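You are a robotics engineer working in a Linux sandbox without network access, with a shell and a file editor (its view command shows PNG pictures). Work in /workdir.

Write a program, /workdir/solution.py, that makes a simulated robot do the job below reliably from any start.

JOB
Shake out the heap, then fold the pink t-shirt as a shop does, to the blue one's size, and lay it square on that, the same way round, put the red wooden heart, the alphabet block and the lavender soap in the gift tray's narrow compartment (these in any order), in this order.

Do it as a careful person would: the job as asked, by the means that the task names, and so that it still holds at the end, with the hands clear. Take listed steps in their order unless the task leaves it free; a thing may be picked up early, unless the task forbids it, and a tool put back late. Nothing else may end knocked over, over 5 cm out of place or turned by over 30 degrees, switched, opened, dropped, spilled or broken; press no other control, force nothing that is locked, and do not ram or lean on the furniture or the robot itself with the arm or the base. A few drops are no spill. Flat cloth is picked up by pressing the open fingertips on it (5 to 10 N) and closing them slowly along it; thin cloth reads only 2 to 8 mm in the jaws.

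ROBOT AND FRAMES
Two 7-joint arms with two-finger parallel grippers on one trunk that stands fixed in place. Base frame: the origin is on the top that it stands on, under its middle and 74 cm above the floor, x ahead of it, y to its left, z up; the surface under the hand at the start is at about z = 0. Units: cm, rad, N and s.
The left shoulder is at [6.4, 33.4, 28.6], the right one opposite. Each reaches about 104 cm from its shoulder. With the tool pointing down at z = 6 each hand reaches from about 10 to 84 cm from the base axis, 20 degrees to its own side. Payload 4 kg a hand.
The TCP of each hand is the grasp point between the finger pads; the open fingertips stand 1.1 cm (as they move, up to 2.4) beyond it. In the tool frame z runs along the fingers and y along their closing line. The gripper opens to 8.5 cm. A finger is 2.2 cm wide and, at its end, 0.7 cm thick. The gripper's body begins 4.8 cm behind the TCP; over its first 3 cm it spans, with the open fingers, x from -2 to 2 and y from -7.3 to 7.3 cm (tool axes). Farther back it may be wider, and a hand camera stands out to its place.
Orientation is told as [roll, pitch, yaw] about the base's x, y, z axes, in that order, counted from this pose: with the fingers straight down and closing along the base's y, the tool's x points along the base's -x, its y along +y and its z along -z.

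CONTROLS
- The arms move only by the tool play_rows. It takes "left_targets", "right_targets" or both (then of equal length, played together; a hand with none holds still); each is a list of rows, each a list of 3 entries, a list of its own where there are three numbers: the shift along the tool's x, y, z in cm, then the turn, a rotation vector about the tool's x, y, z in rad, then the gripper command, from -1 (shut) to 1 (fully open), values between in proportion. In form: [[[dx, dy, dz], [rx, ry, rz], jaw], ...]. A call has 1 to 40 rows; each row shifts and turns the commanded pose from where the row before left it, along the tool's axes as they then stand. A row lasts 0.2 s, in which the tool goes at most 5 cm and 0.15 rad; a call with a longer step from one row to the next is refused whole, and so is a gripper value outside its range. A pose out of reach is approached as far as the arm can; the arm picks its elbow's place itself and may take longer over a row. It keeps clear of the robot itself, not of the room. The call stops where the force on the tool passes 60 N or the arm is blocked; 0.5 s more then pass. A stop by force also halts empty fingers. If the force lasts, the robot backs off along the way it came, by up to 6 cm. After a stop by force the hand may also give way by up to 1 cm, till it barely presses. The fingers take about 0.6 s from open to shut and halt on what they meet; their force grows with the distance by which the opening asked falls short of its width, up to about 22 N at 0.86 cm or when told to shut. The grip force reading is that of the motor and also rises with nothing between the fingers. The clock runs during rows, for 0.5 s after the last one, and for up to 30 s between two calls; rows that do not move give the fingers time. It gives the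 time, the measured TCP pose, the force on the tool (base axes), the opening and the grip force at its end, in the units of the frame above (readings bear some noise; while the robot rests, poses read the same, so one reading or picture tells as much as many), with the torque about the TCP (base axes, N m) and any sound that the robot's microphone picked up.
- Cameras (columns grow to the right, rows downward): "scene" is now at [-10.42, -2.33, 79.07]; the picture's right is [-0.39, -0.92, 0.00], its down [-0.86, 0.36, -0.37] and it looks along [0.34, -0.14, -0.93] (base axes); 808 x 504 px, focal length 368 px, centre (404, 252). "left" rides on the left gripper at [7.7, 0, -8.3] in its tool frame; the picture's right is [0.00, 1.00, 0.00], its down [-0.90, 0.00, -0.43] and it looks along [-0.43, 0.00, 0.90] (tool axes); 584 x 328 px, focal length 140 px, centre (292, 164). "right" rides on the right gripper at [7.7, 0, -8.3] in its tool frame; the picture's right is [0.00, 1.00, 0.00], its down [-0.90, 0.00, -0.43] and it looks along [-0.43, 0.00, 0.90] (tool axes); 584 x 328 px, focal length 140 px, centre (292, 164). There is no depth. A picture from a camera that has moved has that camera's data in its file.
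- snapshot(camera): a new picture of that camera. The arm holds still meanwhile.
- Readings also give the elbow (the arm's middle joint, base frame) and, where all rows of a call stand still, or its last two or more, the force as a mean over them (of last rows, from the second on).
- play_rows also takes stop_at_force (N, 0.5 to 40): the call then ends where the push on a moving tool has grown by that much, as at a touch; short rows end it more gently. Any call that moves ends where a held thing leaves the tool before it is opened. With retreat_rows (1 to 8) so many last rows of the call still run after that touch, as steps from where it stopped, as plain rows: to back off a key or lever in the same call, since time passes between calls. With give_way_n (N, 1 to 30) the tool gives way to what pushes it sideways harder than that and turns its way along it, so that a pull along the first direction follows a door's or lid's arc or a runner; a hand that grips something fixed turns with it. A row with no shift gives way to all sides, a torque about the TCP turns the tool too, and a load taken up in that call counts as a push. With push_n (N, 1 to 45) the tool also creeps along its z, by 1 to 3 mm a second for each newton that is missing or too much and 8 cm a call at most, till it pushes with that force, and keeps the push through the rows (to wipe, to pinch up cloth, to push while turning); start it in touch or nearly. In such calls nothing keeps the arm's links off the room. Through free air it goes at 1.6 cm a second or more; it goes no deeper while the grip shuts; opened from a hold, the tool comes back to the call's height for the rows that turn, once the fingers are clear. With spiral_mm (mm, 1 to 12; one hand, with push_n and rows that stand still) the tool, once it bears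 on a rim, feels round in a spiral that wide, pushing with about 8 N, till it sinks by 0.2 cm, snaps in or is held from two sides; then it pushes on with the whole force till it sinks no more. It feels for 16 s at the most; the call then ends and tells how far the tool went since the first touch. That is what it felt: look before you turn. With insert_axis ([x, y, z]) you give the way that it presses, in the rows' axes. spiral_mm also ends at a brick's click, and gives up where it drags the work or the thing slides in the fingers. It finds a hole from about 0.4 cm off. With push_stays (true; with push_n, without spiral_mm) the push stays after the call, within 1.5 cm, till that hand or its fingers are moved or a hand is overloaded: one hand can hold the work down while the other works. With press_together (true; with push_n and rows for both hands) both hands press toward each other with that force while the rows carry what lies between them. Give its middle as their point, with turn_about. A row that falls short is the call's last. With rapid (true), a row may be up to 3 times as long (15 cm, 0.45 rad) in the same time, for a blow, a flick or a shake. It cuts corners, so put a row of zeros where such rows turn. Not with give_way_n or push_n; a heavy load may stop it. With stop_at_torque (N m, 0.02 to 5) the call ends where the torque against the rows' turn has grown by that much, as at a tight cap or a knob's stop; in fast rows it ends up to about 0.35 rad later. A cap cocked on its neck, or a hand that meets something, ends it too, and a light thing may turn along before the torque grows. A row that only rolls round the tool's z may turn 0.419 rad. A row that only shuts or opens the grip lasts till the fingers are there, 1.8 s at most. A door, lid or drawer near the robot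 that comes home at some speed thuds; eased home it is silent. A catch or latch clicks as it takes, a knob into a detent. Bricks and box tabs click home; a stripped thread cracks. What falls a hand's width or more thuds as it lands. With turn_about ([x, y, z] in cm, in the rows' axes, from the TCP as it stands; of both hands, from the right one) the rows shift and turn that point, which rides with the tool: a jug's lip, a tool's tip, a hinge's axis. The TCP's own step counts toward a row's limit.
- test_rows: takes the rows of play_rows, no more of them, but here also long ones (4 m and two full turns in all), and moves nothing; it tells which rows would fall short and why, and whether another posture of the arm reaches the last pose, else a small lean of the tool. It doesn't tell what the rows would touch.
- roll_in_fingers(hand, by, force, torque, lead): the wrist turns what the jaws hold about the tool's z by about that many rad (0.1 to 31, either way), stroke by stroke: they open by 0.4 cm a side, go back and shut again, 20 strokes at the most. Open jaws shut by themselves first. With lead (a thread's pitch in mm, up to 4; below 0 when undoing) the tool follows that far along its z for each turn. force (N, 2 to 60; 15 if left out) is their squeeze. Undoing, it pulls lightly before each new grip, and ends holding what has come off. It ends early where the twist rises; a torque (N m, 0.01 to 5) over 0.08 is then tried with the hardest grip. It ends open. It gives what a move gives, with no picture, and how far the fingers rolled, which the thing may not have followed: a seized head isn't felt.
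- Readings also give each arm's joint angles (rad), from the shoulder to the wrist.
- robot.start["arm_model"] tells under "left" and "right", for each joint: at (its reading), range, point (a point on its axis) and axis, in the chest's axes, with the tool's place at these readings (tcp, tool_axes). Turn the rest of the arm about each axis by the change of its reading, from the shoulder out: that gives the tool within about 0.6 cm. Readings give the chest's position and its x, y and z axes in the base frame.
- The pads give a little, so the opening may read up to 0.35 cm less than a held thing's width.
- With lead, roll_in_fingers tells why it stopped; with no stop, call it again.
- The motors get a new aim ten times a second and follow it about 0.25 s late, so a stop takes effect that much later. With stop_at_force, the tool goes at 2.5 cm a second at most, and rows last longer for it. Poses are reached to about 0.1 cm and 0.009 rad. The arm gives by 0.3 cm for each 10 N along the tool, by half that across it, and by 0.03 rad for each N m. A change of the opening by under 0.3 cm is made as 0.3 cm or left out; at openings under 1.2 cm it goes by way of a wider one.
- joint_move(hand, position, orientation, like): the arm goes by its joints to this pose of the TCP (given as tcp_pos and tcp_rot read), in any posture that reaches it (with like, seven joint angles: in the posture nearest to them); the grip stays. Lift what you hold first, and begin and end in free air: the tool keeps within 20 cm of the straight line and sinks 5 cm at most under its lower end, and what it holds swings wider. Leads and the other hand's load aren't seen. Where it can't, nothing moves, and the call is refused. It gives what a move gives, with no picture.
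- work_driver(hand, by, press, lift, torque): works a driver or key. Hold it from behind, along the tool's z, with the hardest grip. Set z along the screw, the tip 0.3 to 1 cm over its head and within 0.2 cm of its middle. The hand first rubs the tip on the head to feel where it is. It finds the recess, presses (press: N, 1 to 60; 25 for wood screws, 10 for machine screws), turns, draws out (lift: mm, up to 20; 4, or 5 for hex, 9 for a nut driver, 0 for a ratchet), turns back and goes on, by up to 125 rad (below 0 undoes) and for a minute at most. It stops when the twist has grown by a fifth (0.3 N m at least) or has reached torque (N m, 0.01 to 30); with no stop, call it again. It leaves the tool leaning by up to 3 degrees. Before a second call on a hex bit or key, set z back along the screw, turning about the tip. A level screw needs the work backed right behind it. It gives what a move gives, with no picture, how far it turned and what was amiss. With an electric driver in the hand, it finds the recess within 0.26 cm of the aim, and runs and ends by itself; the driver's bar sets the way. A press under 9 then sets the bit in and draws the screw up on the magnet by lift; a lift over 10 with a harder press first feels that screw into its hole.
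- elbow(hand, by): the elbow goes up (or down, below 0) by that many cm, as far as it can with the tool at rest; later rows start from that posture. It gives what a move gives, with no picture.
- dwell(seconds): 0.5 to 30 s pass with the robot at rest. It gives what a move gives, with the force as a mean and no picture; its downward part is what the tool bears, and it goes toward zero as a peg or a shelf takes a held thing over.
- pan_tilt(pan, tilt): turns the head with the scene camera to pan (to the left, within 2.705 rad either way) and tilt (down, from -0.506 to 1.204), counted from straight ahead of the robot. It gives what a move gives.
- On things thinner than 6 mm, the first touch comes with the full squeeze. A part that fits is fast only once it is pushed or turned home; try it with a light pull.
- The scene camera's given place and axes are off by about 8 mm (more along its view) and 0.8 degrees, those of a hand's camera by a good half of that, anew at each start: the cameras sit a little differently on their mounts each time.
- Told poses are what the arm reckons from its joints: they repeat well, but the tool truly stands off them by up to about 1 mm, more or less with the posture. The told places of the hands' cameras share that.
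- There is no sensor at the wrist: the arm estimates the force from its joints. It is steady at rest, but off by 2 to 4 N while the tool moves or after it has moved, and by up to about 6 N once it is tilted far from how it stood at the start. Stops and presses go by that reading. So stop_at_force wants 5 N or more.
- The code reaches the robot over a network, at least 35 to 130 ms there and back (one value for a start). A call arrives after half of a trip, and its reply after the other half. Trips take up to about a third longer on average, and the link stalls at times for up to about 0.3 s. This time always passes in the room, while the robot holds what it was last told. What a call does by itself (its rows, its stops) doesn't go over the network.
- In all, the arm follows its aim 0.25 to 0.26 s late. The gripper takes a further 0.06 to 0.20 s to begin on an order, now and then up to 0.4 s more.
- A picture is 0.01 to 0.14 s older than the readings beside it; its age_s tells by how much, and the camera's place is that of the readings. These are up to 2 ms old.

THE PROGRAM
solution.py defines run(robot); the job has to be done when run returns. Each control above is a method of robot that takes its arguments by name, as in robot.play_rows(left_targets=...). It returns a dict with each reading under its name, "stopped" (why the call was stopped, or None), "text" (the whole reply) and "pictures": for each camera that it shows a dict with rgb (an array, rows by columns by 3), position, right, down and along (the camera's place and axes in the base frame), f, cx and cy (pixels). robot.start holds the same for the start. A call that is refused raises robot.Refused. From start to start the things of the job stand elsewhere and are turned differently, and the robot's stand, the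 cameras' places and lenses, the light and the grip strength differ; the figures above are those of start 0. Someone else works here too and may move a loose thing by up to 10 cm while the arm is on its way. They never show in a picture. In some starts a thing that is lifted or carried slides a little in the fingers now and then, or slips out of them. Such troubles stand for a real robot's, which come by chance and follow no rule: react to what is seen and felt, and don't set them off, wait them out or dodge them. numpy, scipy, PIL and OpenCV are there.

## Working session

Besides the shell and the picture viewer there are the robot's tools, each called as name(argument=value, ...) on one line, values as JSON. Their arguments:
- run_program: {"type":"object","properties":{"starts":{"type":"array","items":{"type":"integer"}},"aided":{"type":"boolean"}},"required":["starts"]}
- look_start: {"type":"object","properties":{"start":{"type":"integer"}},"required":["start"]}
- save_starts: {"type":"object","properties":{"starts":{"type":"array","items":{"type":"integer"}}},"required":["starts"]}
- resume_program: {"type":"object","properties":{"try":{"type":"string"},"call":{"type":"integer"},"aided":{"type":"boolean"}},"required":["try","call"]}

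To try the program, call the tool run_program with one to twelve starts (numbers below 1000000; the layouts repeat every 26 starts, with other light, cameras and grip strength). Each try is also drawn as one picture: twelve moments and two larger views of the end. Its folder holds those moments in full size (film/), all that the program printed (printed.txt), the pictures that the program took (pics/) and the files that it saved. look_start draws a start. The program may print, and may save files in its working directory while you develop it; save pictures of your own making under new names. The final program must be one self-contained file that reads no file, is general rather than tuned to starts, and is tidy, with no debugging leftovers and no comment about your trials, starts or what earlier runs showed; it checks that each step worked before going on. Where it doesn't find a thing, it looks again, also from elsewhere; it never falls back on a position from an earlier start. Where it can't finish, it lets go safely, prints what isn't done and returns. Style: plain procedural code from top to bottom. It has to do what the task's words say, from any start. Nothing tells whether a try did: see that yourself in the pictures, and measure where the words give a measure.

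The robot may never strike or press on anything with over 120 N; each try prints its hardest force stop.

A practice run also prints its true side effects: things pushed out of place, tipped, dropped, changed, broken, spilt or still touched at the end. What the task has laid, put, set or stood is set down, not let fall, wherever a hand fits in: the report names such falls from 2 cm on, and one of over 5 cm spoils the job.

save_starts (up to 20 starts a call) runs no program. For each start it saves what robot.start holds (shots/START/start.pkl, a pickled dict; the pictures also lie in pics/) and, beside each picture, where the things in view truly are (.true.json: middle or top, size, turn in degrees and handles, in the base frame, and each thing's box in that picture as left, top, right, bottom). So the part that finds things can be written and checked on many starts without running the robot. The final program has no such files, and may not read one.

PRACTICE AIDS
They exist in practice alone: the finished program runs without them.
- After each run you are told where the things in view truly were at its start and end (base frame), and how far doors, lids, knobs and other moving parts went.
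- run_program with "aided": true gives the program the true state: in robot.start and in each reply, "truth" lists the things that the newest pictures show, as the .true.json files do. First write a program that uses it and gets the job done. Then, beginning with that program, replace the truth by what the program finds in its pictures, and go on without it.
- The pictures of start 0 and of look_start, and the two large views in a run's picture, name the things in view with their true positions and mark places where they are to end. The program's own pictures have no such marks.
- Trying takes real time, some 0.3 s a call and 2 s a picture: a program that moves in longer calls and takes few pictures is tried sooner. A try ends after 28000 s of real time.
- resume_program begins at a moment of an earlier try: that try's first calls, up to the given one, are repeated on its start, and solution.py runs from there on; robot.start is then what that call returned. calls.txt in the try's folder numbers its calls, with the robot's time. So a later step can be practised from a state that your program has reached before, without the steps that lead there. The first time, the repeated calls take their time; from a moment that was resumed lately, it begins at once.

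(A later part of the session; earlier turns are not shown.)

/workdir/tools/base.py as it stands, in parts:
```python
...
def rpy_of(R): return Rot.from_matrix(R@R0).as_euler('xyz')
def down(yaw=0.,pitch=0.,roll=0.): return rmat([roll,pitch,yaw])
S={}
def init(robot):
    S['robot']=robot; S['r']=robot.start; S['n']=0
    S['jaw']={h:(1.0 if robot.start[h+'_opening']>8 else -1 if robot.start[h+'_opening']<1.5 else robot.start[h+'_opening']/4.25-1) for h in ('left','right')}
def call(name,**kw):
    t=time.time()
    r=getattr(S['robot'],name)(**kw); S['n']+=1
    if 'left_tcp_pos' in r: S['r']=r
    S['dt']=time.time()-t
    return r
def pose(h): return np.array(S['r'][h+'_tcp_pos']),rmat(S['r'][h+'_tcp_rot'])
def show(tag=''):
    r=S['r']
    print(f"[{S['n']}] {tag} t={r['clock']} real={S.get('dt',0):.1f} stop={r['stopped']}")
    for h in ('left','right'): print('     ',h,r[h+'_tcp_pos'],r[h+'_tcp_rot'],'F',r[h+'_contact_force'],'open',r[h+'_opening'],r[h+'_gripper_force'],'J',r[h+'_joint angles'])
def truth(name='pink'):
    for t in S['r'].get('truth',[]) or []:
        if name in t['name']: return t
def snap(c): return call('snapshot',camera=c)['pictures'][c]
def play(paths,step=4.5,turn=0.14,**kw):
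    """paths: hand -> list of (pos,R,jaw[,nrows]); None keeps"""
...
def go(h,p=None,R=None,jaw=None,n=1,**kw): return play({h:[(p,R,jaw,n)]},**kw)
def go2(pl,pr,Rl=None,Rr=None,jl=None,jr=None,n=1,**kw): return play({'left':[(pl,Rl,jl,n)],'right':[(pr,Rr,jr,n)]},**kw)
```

View /workdir/out/m.png

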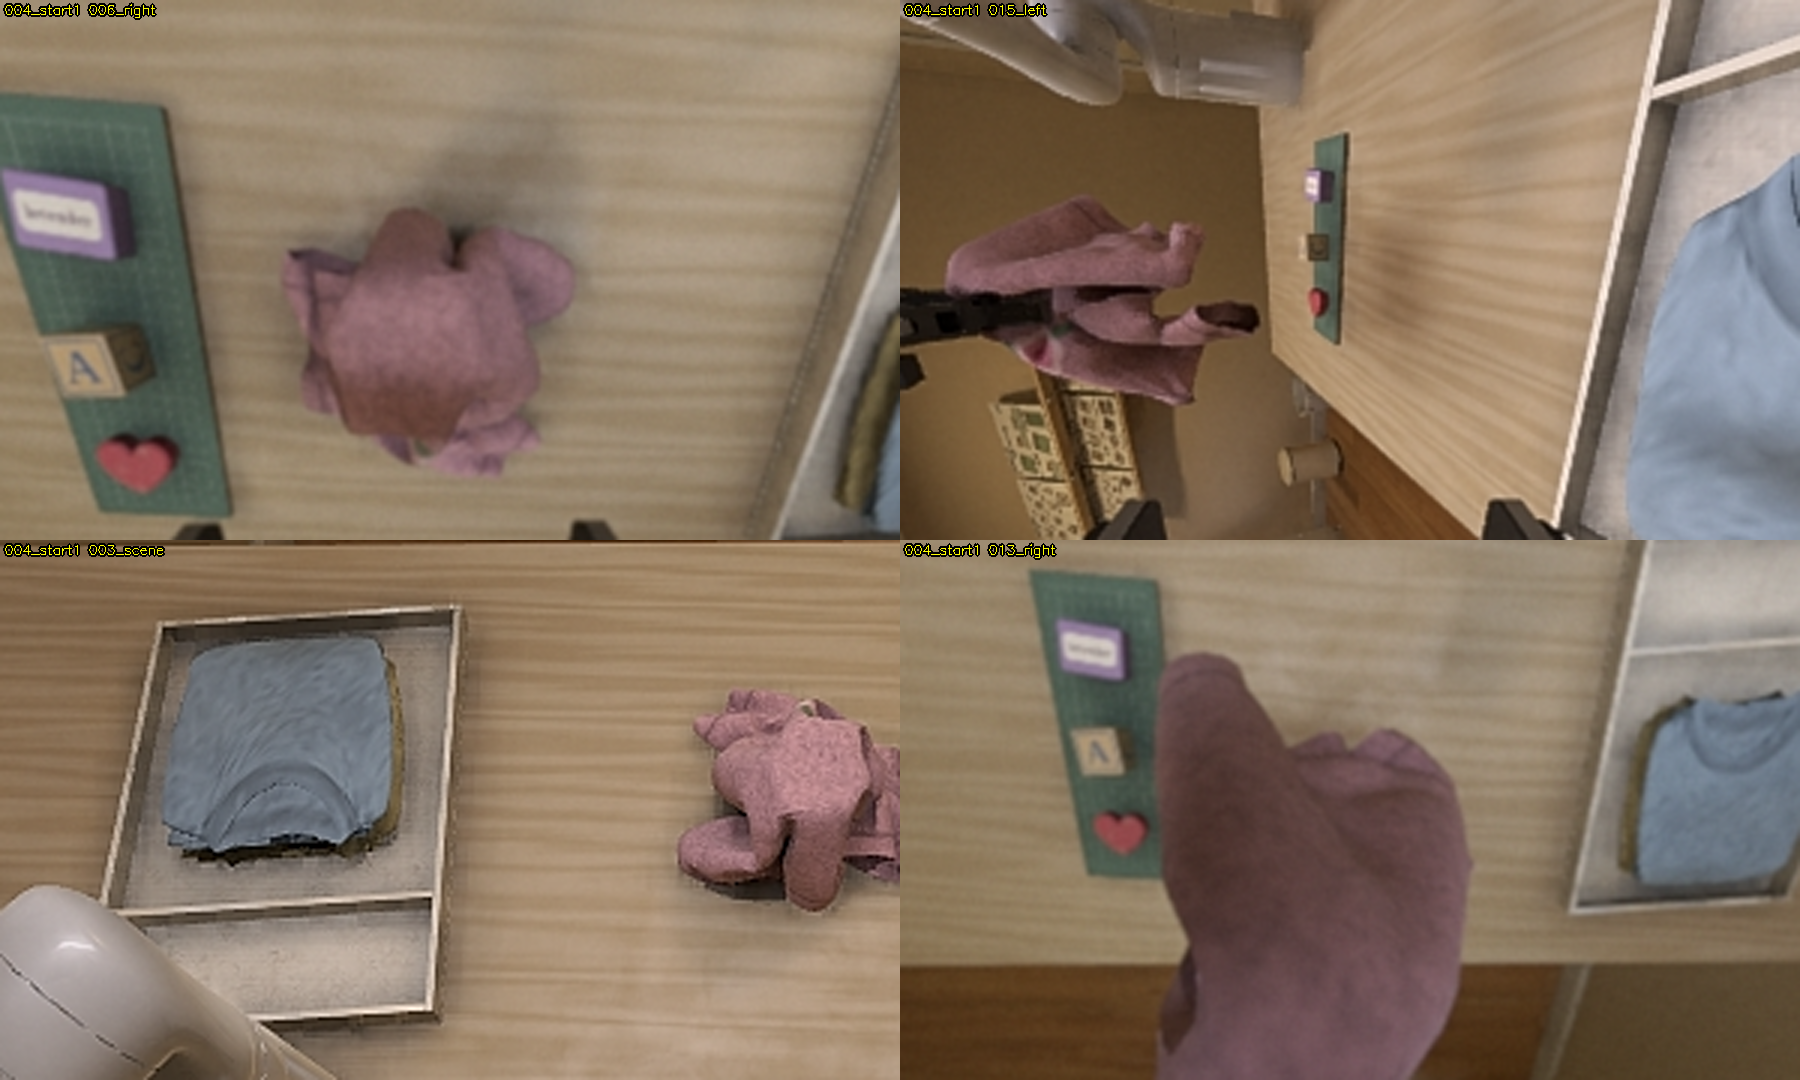

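```bash
cd /workdir; cat > tools/kin.py <<'E'
def fk(model,q,chest=np.array([0,0,28.58])):
    R=np.eye(3); t=np.zeros(3); pts=[]; axes=[]
    for a,p,ax,v in zip(model['at'],model['point'],model['axis'],q):
        p=np.array(p); ax=np.array(ax)/np.linalg.norm(ax)
        pts.append(R@p+t+chest); axes.append(R@ax)
        Rj=Rot.from_rotvec(ax*(v-a)).as_matrix()
        t=t+R@(p-Rj@p); R=R@Rj
    return R@np.array(model['tcp'])+t+chest, R@np.array(model['tool_axes']).T, np.array(pts), np.array(axes)
def ik(model,p,R,q0,rest=None,it=60):
    q=np.array(q0,float); lo,hi=np.array(model['range']).T
    for i in range(it):
        pc,Rc,pts,ax=fk(model,q)
        e=np.r_[(p-pc)/30,Rot.from_matrix(R@Rc.T).as_rotvec()]
        J=np.vstack([np.cross(ax,pc-pts).T/30,ax.T])
        Ji=J.T@np.linalg.inv(J@J.T+1e-3*np.eye(6))
        dq=Ji@e
        if rest is not None and i<it-10: dq+=(np.eye(7)-Ji@J)@(rest-q)*0.3
        q=np.clip(q+dq*min(1,0.4/max(1e-9,np.abs(dq).max())),lo+.03,hi-.03)
    pc,Rc,pts,ax=fk(model,q)
    return q,np.linalg.norm(p-pc)+30*np.linalg.norm(Rot.from_matrix(R@Rc.T).as_rotvec()),pts
def tool(z,x):
    """tool frame with fingers along z and camera side toward x"""
    z=np.array(z,float); z/=np.linalg.norm(z); x=np.array(x,float); x=x-z*(x@z); x/=np.linalg.norm(x)
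    return np.c_[x,np.cross(z,x),z]
E
cat > /tmp/t.py <<'E'
exec(open('tools/base.py').read()); exec(open('tools/kin.py').read())
np.set_printoptions(precision=2,suppress=True,linewidth=200)
d=pickle.load(open('shots/1/start.pkl','rb')); M=d['arm_model']
print(fk(M['right'],[1.777, 1.358, 1.658, 1.997, -1.342, 1.559, -2.915])[:2])
for h in M:
    print(h,fk(M[h],np.zeros(7)))
for h,s in (('left',1),('right',-1)):
    for nm,p,R in [('down',[35,33*s,20],down(np.pi)),('down',[35,5*s,0],down(np.pi)),('down',[35,5*s,50],down(np.pi)),('down',[45,5*s,50],down(np.pi)),('down',[15,10*s,0],down(np.pi)),('down',[65,13*s,20],down(np.pi)),('down',[35,-25*s,2],down(np.pi)),
      ('hor up',[45,0,12],tool([0,-s,0],[0,0,1])),('hor dn',[45,0,12],tool([0,-s,0],[0,0,-1])),('hor up',[45,0,55],tool([0,-s,0],[0,0,1])),('hor45',[45,0,12],tool([1,-s,0],[0,0,1])),('hor45',[55,0,12],tool([1,-s,0],[0,0,1])),('hor45',[50,0,55],tool([1,-s,-.5],[0,0,1]))]:
        rest=np.array([0,.4,0,1.6,0,1.1,0])
        q,e,pts=ik(M[h],np.array(p,float),R,rest,rest); print(h,nm,p,q,round(e,2),pts[3],pts[5])
E
python3 /tmp/t.py
```

```text
(array([29.47,  0.71,  4.96]), array([[-1.,  0.,  0.],
       [ 0.,  1.,  0.],
       [-0.,  0., -1.]]))
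left (array([  5.99,  32.87, 133.05]), array([[-1.,  0., -0.],
       [-0., -1.,  0.],
       [-0.,  0.,  1.]]), array([[  6.  ,  33.  ,  15.75],
       [  6.  ,  33.53,  28.58],
       [  5.99,  34.18,  49.62],
       [  6.  ,  33.54,  70.66],
       [  6.  ,  32.91,  91.5 ],
       [  6.  ,  32.88, 102.1 ],
       [  6.  ,  32.87, 118.85]]), array([[ 0.,  0., -1.],
       [-0.,  1.,  0.],
       [ 0.,  0.,  1.],
       [-0.,  1., -0.],
       [-0.,  0.,  1.],
       [-0.,  1., -0.],
       [-0.,  0.,  1.]]))
right (array([  5.99, -32.86, 133.05]), array([[-1.,  0., -0.],
       [-0., -1., -0.],
       [-0., -0.,  1.]]), array([[  6.  , -33.  ,  15.75],
       [  6.  , -33.54,  28.58],
       [  6.  , -34.18,  49.63],
       [  5.99, -33.54,  70.66],
       [  5.99, -32.9 ,  91.51],
       [  5.99, -32.88, 102.1 ],
       [  5.99, -32.86, 118.84]]), array([[ 0.,  0.,  1.],
       [-0.,  1.,  0.],
       [ 0.,  0., -1.],
       [-0.,  1.,  0.],
       [ 0.,  0., -1.],
       [-0.,  1., -0.],
       [ 0.,  0., -1.]]))
left down [35, 33, 20] [-0.01  0.1  -0.01  2.14  0.    0.9   0.  ] 0.0 [10.32 33.61 70.43] [34.99 33.01 50.95]
left down [35, 5, 0] [ 0.84  0.73  0.11  2.01 -0.18  0.41 -0.6 ] 0.0 [25.19 12.45 59.89] [35.    5.01 30.95]
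left down [35, 5, 50] [ 0.66  0.28 -0.17  0.91  0.05  1.96 -0.81] 0.0 [15.3  26.46 69.1 ] [35.    5.01 80.95]
left down [45, 5, 50] [ 0.62  0.52 -0.01  0.52  0.01  2.01 -0.62] 5.6 [23.39 21.35 65.09] [44.99  5.02 81.08]
left down [15, 10, 0] [ 1.18  0.64 -0.01  2.5  -0.6  -0.01 -0.59] 1.37 [15.98 10.02 62.39] [15.17  9.58 30.96]
left down [65, 13, 20] [ 0.33  0.84  0.02  0.91 -0.01  1.39 -0.32] 0.0 [35.84 23.31 56.63] [65.   13.01 50.95]
left down [35, -25, 2] [ 1.13  1.09  0.07  0.99 -0.07  1.07 -1.07] 0.0 [22.26 -0.55 48.09] [ 35.   -25.    32.95]
left hor up [45, 0, 12] [-0.76  2.03 -1.43  1.91  0.55  0.39  1.49] 0.0 [32.83 59.9  10.45] [45.   30.95 11.98]
left hor dn [45, 0, 12] [-0.23  1.27 -0.37  1.93 -1.47  1.21  0.  ] 0.0 [44.98 42.55 41.23] [44.99 30.95 12.01]
left hor up [45, 0, 55] [-0.16  0.28 -0.28  1.77 -1.55  1.45  2.04] 0.0 [17.24 35.44 69.06] [45.   30.95 54.98]
left hor45 [45, 0, 12] [ 0.02  1.6  -0.58  2.45  0.68 -1.9   1.  ] 0.0 [48.07 32.99 27.57] [23.12 21.89 11.98]
left hor45 [55, 0, 12] [-0.07  1.4  -0.54  2.22  0.63 -1.57  0.68] 0.0 [47.28 36.43 36.01] [33.12 21.89 11.98]
left hor45 [50, 0, 55] [ 0.46 -0.11 -0.02  1.84 -1.    0.34  1.08] 0.0 [ 2.14 35.52 70.41] [29.37 20.64 65.3 ]
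right down [35, -33, 20] [-0.01  0.1  -0.01  2.14  0.    0.9   0.  ] 0.0 [ 10.32 -33.61  70.44] [ 34.99 -33.02  50.95]
right down [35, -5, 0] [ 0.84  0.73  0.11  2.01 -0.18  0.41 -0.6 ] 0.0 [ 25.2  -12.45  59.89] [35.01 -5.02 30.95]
right down [35, -5, 50] [ 0.66  0.28 -0.17  0.91  0.05  1.96 -0.81] 0.0 [ 15.3  -26.46  69.1 ] [35.01 -5.02 80.95]
right down [45, -5, 50] [ 0.62  0.52 -0.01  0.52  0.01  2.01 -0.62] 5.61 [ 23.39 -21.35  65.09] [44.99 -5.03 81.08]
right down [15, -10, 0] [ 1.18  0.64 -0.01  2.5  -0.6  -0.01 -0.59] 1.36 [ 15.99 -10.02  62.38] [15.18 -9.59 30.95]
right down [65, -13, 20] [ 0.33  0.84  0.02  0.91 -0.01  1.39 -0.32] 0.0 [ 35.84 -23.32  56.63] [ 65.   -13.02  50.95]
right down [35, 25, 2] [ 1.13  1.09  0.07  0.99 -0.07  1.07 -1.07] 0.0 [22.27  0.55 48.09] [35.01 24.98 32.95]
right hor up [45, 0, 12] [-0.76  2.03 -1.43  1.91  0.55  0.39  1.49] 0.0 [ 32.83 -59.9   10.45] [ 45.   -30.95  11.98]
right hor dn [45, 0, 12] [-0.23  1.27 -0.37  1.93 -1.47  1.21  0.  ] 0.0 [ 44.98 -42.55  41.23] [ 44.98 -30.95  12.01]
right hor up [45, 0, 55] [-0.17  0.28 -0.28  1.77 -1.55  1.45  2.04] 0.0 [ 17.24 -35.45  69.06] [ 44.99 -30.95  54.98]
right hor45 [45, 0, 12] [ 0.02  1.6  -0.58  2.45  0.68 -1.9   1.  ] 0.0 [ 48.07 -32.99  27.57] [ 23.12 -21.89  11.98]
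right hor45 [55, 0, 12] [-0.07  1.4  -0.54  2.22  0.63 -1.57  0.68] 0.0 [ 47.28 -36.44  36.  ] [ 33.13 -21.9   11.98]
right hor45 [50, 0, 55] [ 0.46 -0.11 -0.02  1.84 -1.    0.34  1.08] 0.0 [  2.14 -35.52  70.41] [ 29.37 -20.65  65.3 ]
```

```bash
cd /workdir; cat > tools/vis.py <<'E'
def chroma(pic,sig=0.8):
    im=cv2.GaussianBlur(pic['rgb'].astype(np.float32),(0,0),sig)+4
    L=np.log(im); return L[...,0]-L[...,1],L[...,2]-L[...,1],im.mean(2)
def rays(pic,u,v):
    u=np.asarray(u,float)[...,None];v=np.asarray(v,float)[...,None]
    d=pic['along']+(u+.5-pic['cx'])/pic['f']*pic['right']+(v+.5-pic['cy'])/pic['f']*pic['down']
    return d/np.linalg.norm(d,axis=-1,keepdims=True)
def on_plane(pic,u,v,z=0):
    d=rays(pic,u,v); return pic['position']+d*((z-pic['position'][2])/d[...,2])[...,None]
def project(pic,P):
    d=np.asarray(P,float)-pic['position']; w=np.maximum(d@pic['along'],1e-3)
    return pic['cx']-.5+pic['f']*(d@pic['right'])/w,pic['cy']-.5+pic['f']*(d@pic['down'])/w
def pink(pic):
    a,b,v=chroma(pic); m=((a+b>0.22)&(a+b<0.85)&(a-b>0.05)&(a<0.8)&(v>22)).astype(np.uint8)
    m=cv2.morphologyEx(m,cv2.MORPH_OPEN,np.ones((3,3),np.uint8))
    n,lab,st,_=cv2.connectedComponentsWithStats(m)
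    if n<2: return m>0
    return lab==1+np.argmax(st[1:,4])
def lowest_ray(pic,axis):
    v,u=np.nonzero(pink(pic)); d=rays(pic,u,v); dist=np.linalg.norm(axis[:2]-pic['position'][:2])
    z=pic['position'][2]+dist*d[:,2]/np.linalg.norm(d[:,:2],axis=1)
    k=z<z.min()+0.7; r=d[k].mean(0); return pic['position'],r/np.linalg.norm(r)
def meet(lines):
    A=sum(np.eye(3)-np.outer(d,d) for o,d in lines); b=sum((np.eye(3)-np.outer(d,d))@o for o,d in lines)
    p=np.linalg.solve(A,b); return p,max(np.linalg.norm(np.cross(p-o,d)) for o,d in lines)
def ortho(pic,x0=-5,x1=62,y0=-70,y1=75,res=4,z=0):
    X,Y=np.meshgrid(x1-(np.arange(int((x1-x0)*res))+.5)/res,y1-(np.arange(int((y1-y0)*res))+.5)/res,indexing='ij')
    u,v=project(pic,np.dstack([X,Y,X*0+z]))
    return cv2.remap(pic['rgb'],u.astype(np.float32),v.astype(np.float32),cv2.INTER_CUBIC)
E
cat > tools/e2.py <<'E'
np.set_printoptions(precision=1,suppress=True,linewidth=200)
SG={'left':1,'right':-1}; OT={'left':'right','right':'left'}
REST=np.array([0,.4,0,1.6,0,1.1,0]); DN=down(np.pi)
def jmove(h,p,R,rest=REST):
    q,e,_=ik(S['model'][h],np.array(p,float),R,rest,rest)
    return call('joint_move',hand=h,position=list(map(float,p)),orientation=rpy_of(R).tolist(),like=q.tolist())
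def tr(tag):
    t=truth()
    if t: print('   T',tag,t['own_corners'],'neck',t['neck'],'open',t['lies_open'])
def side(h,az=0.,dip=0.45):
    s=SG[h]; return tool([np.sin(az)*np.cos(dip),-s*np.cos(az)*np.cos(dip),-np.sin(dip)],[0,0,1])
def shake(h,n=2,amp=10):
    p=pose(h)[0]
    play({h:[(p-[0,0,amp],None,None),(p,None,None)]*n},step=14,rapid=True); show('shake')
def regrasp(A):
    B=OT[A]; s=SG[B]; pa=pose(A)[0]; lines=[]
    go(B,[pa[0]-12,pa[1]+s*20,16],side(B,0.5,0.15)); show('look1')
    p=snap(B); tr('hang'); lines.append(lowest_ray(p,pa))
    go(B,[pa[0]+4,pa[1]+s*20,16],side(B,0.0,0.15)); 
    p=snap(B); lines.append(lowest_ray(p,pa))
    tip,err=meet(lines); print('tip',tip,err); tr('hang')
    R=side(B,0.2,0.3); g=tip+[0,0,1.5]+R[:,2]*1.0
    play({B:[(g-R[:,2]*10,R,1),(g,R,1)]}); snap(B)
    go(B,jaw=-1); show('grabbed')
    return B
def run(robot):
    init(robot); S['model']=robot.start['arm_model']; t0=time.time(); print('wall',t0)
    go2([38,28,35],[38,-38,35],down(np.pi/2),down(np.pi/2)); show()
    go2([38,28,35],[38,-38,35],DN,DN); show()
    call('pan_tilt',pan=0,tilt=1.05); snap('scene'); snap('right'); snap('left')
    c=np.array(truth()['centre']) if truth() else None
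    if c is None: c=np.array([t for t in robot.start['truth'] if 'pink' in t['name']][0]['centre'])
    A='right'
    go(A,[c[0],c[1],20]); go(A,[c[0],c[1],6.5]); go(A,jaw=-1); show('pick')
    play({A:[([c[0],c[1],35],None,None),([46,0,48],down(np.pi,0)@Rot.from_rotvec([0,.5,0]).as_matrix(),None)]}); show('up')
    shake(A)
    for k in range(2):
        B=regrasp(A); s=SG[B]
        if k==1: break
        go(A,jaw=1)
        play({A:[([40,-s*25,48],None,None),([36,-s*30,30],DN,None)],B:[(pose(B)[0]+[0,s*2,15],None,None),([46,0,50],side(B,0.7,0.9),None)]}); show('swap')
        shake(B); A=B
    RL,RR=tool([.3,-.4,-1],[1,0,0]),tool([.3,.4,-1],[1,0,0])
    go2([52,16,40],[52,-16,40],RL,RR); show('spread'); snap('scene'); snap('left'); snap('right'); tr('spread')
    print('wall',time.time()-t0)
E
cat tools/base.py tools/kin.py tools/vis.py tools/e2.py > solution.py
```

```text
(no output)
```

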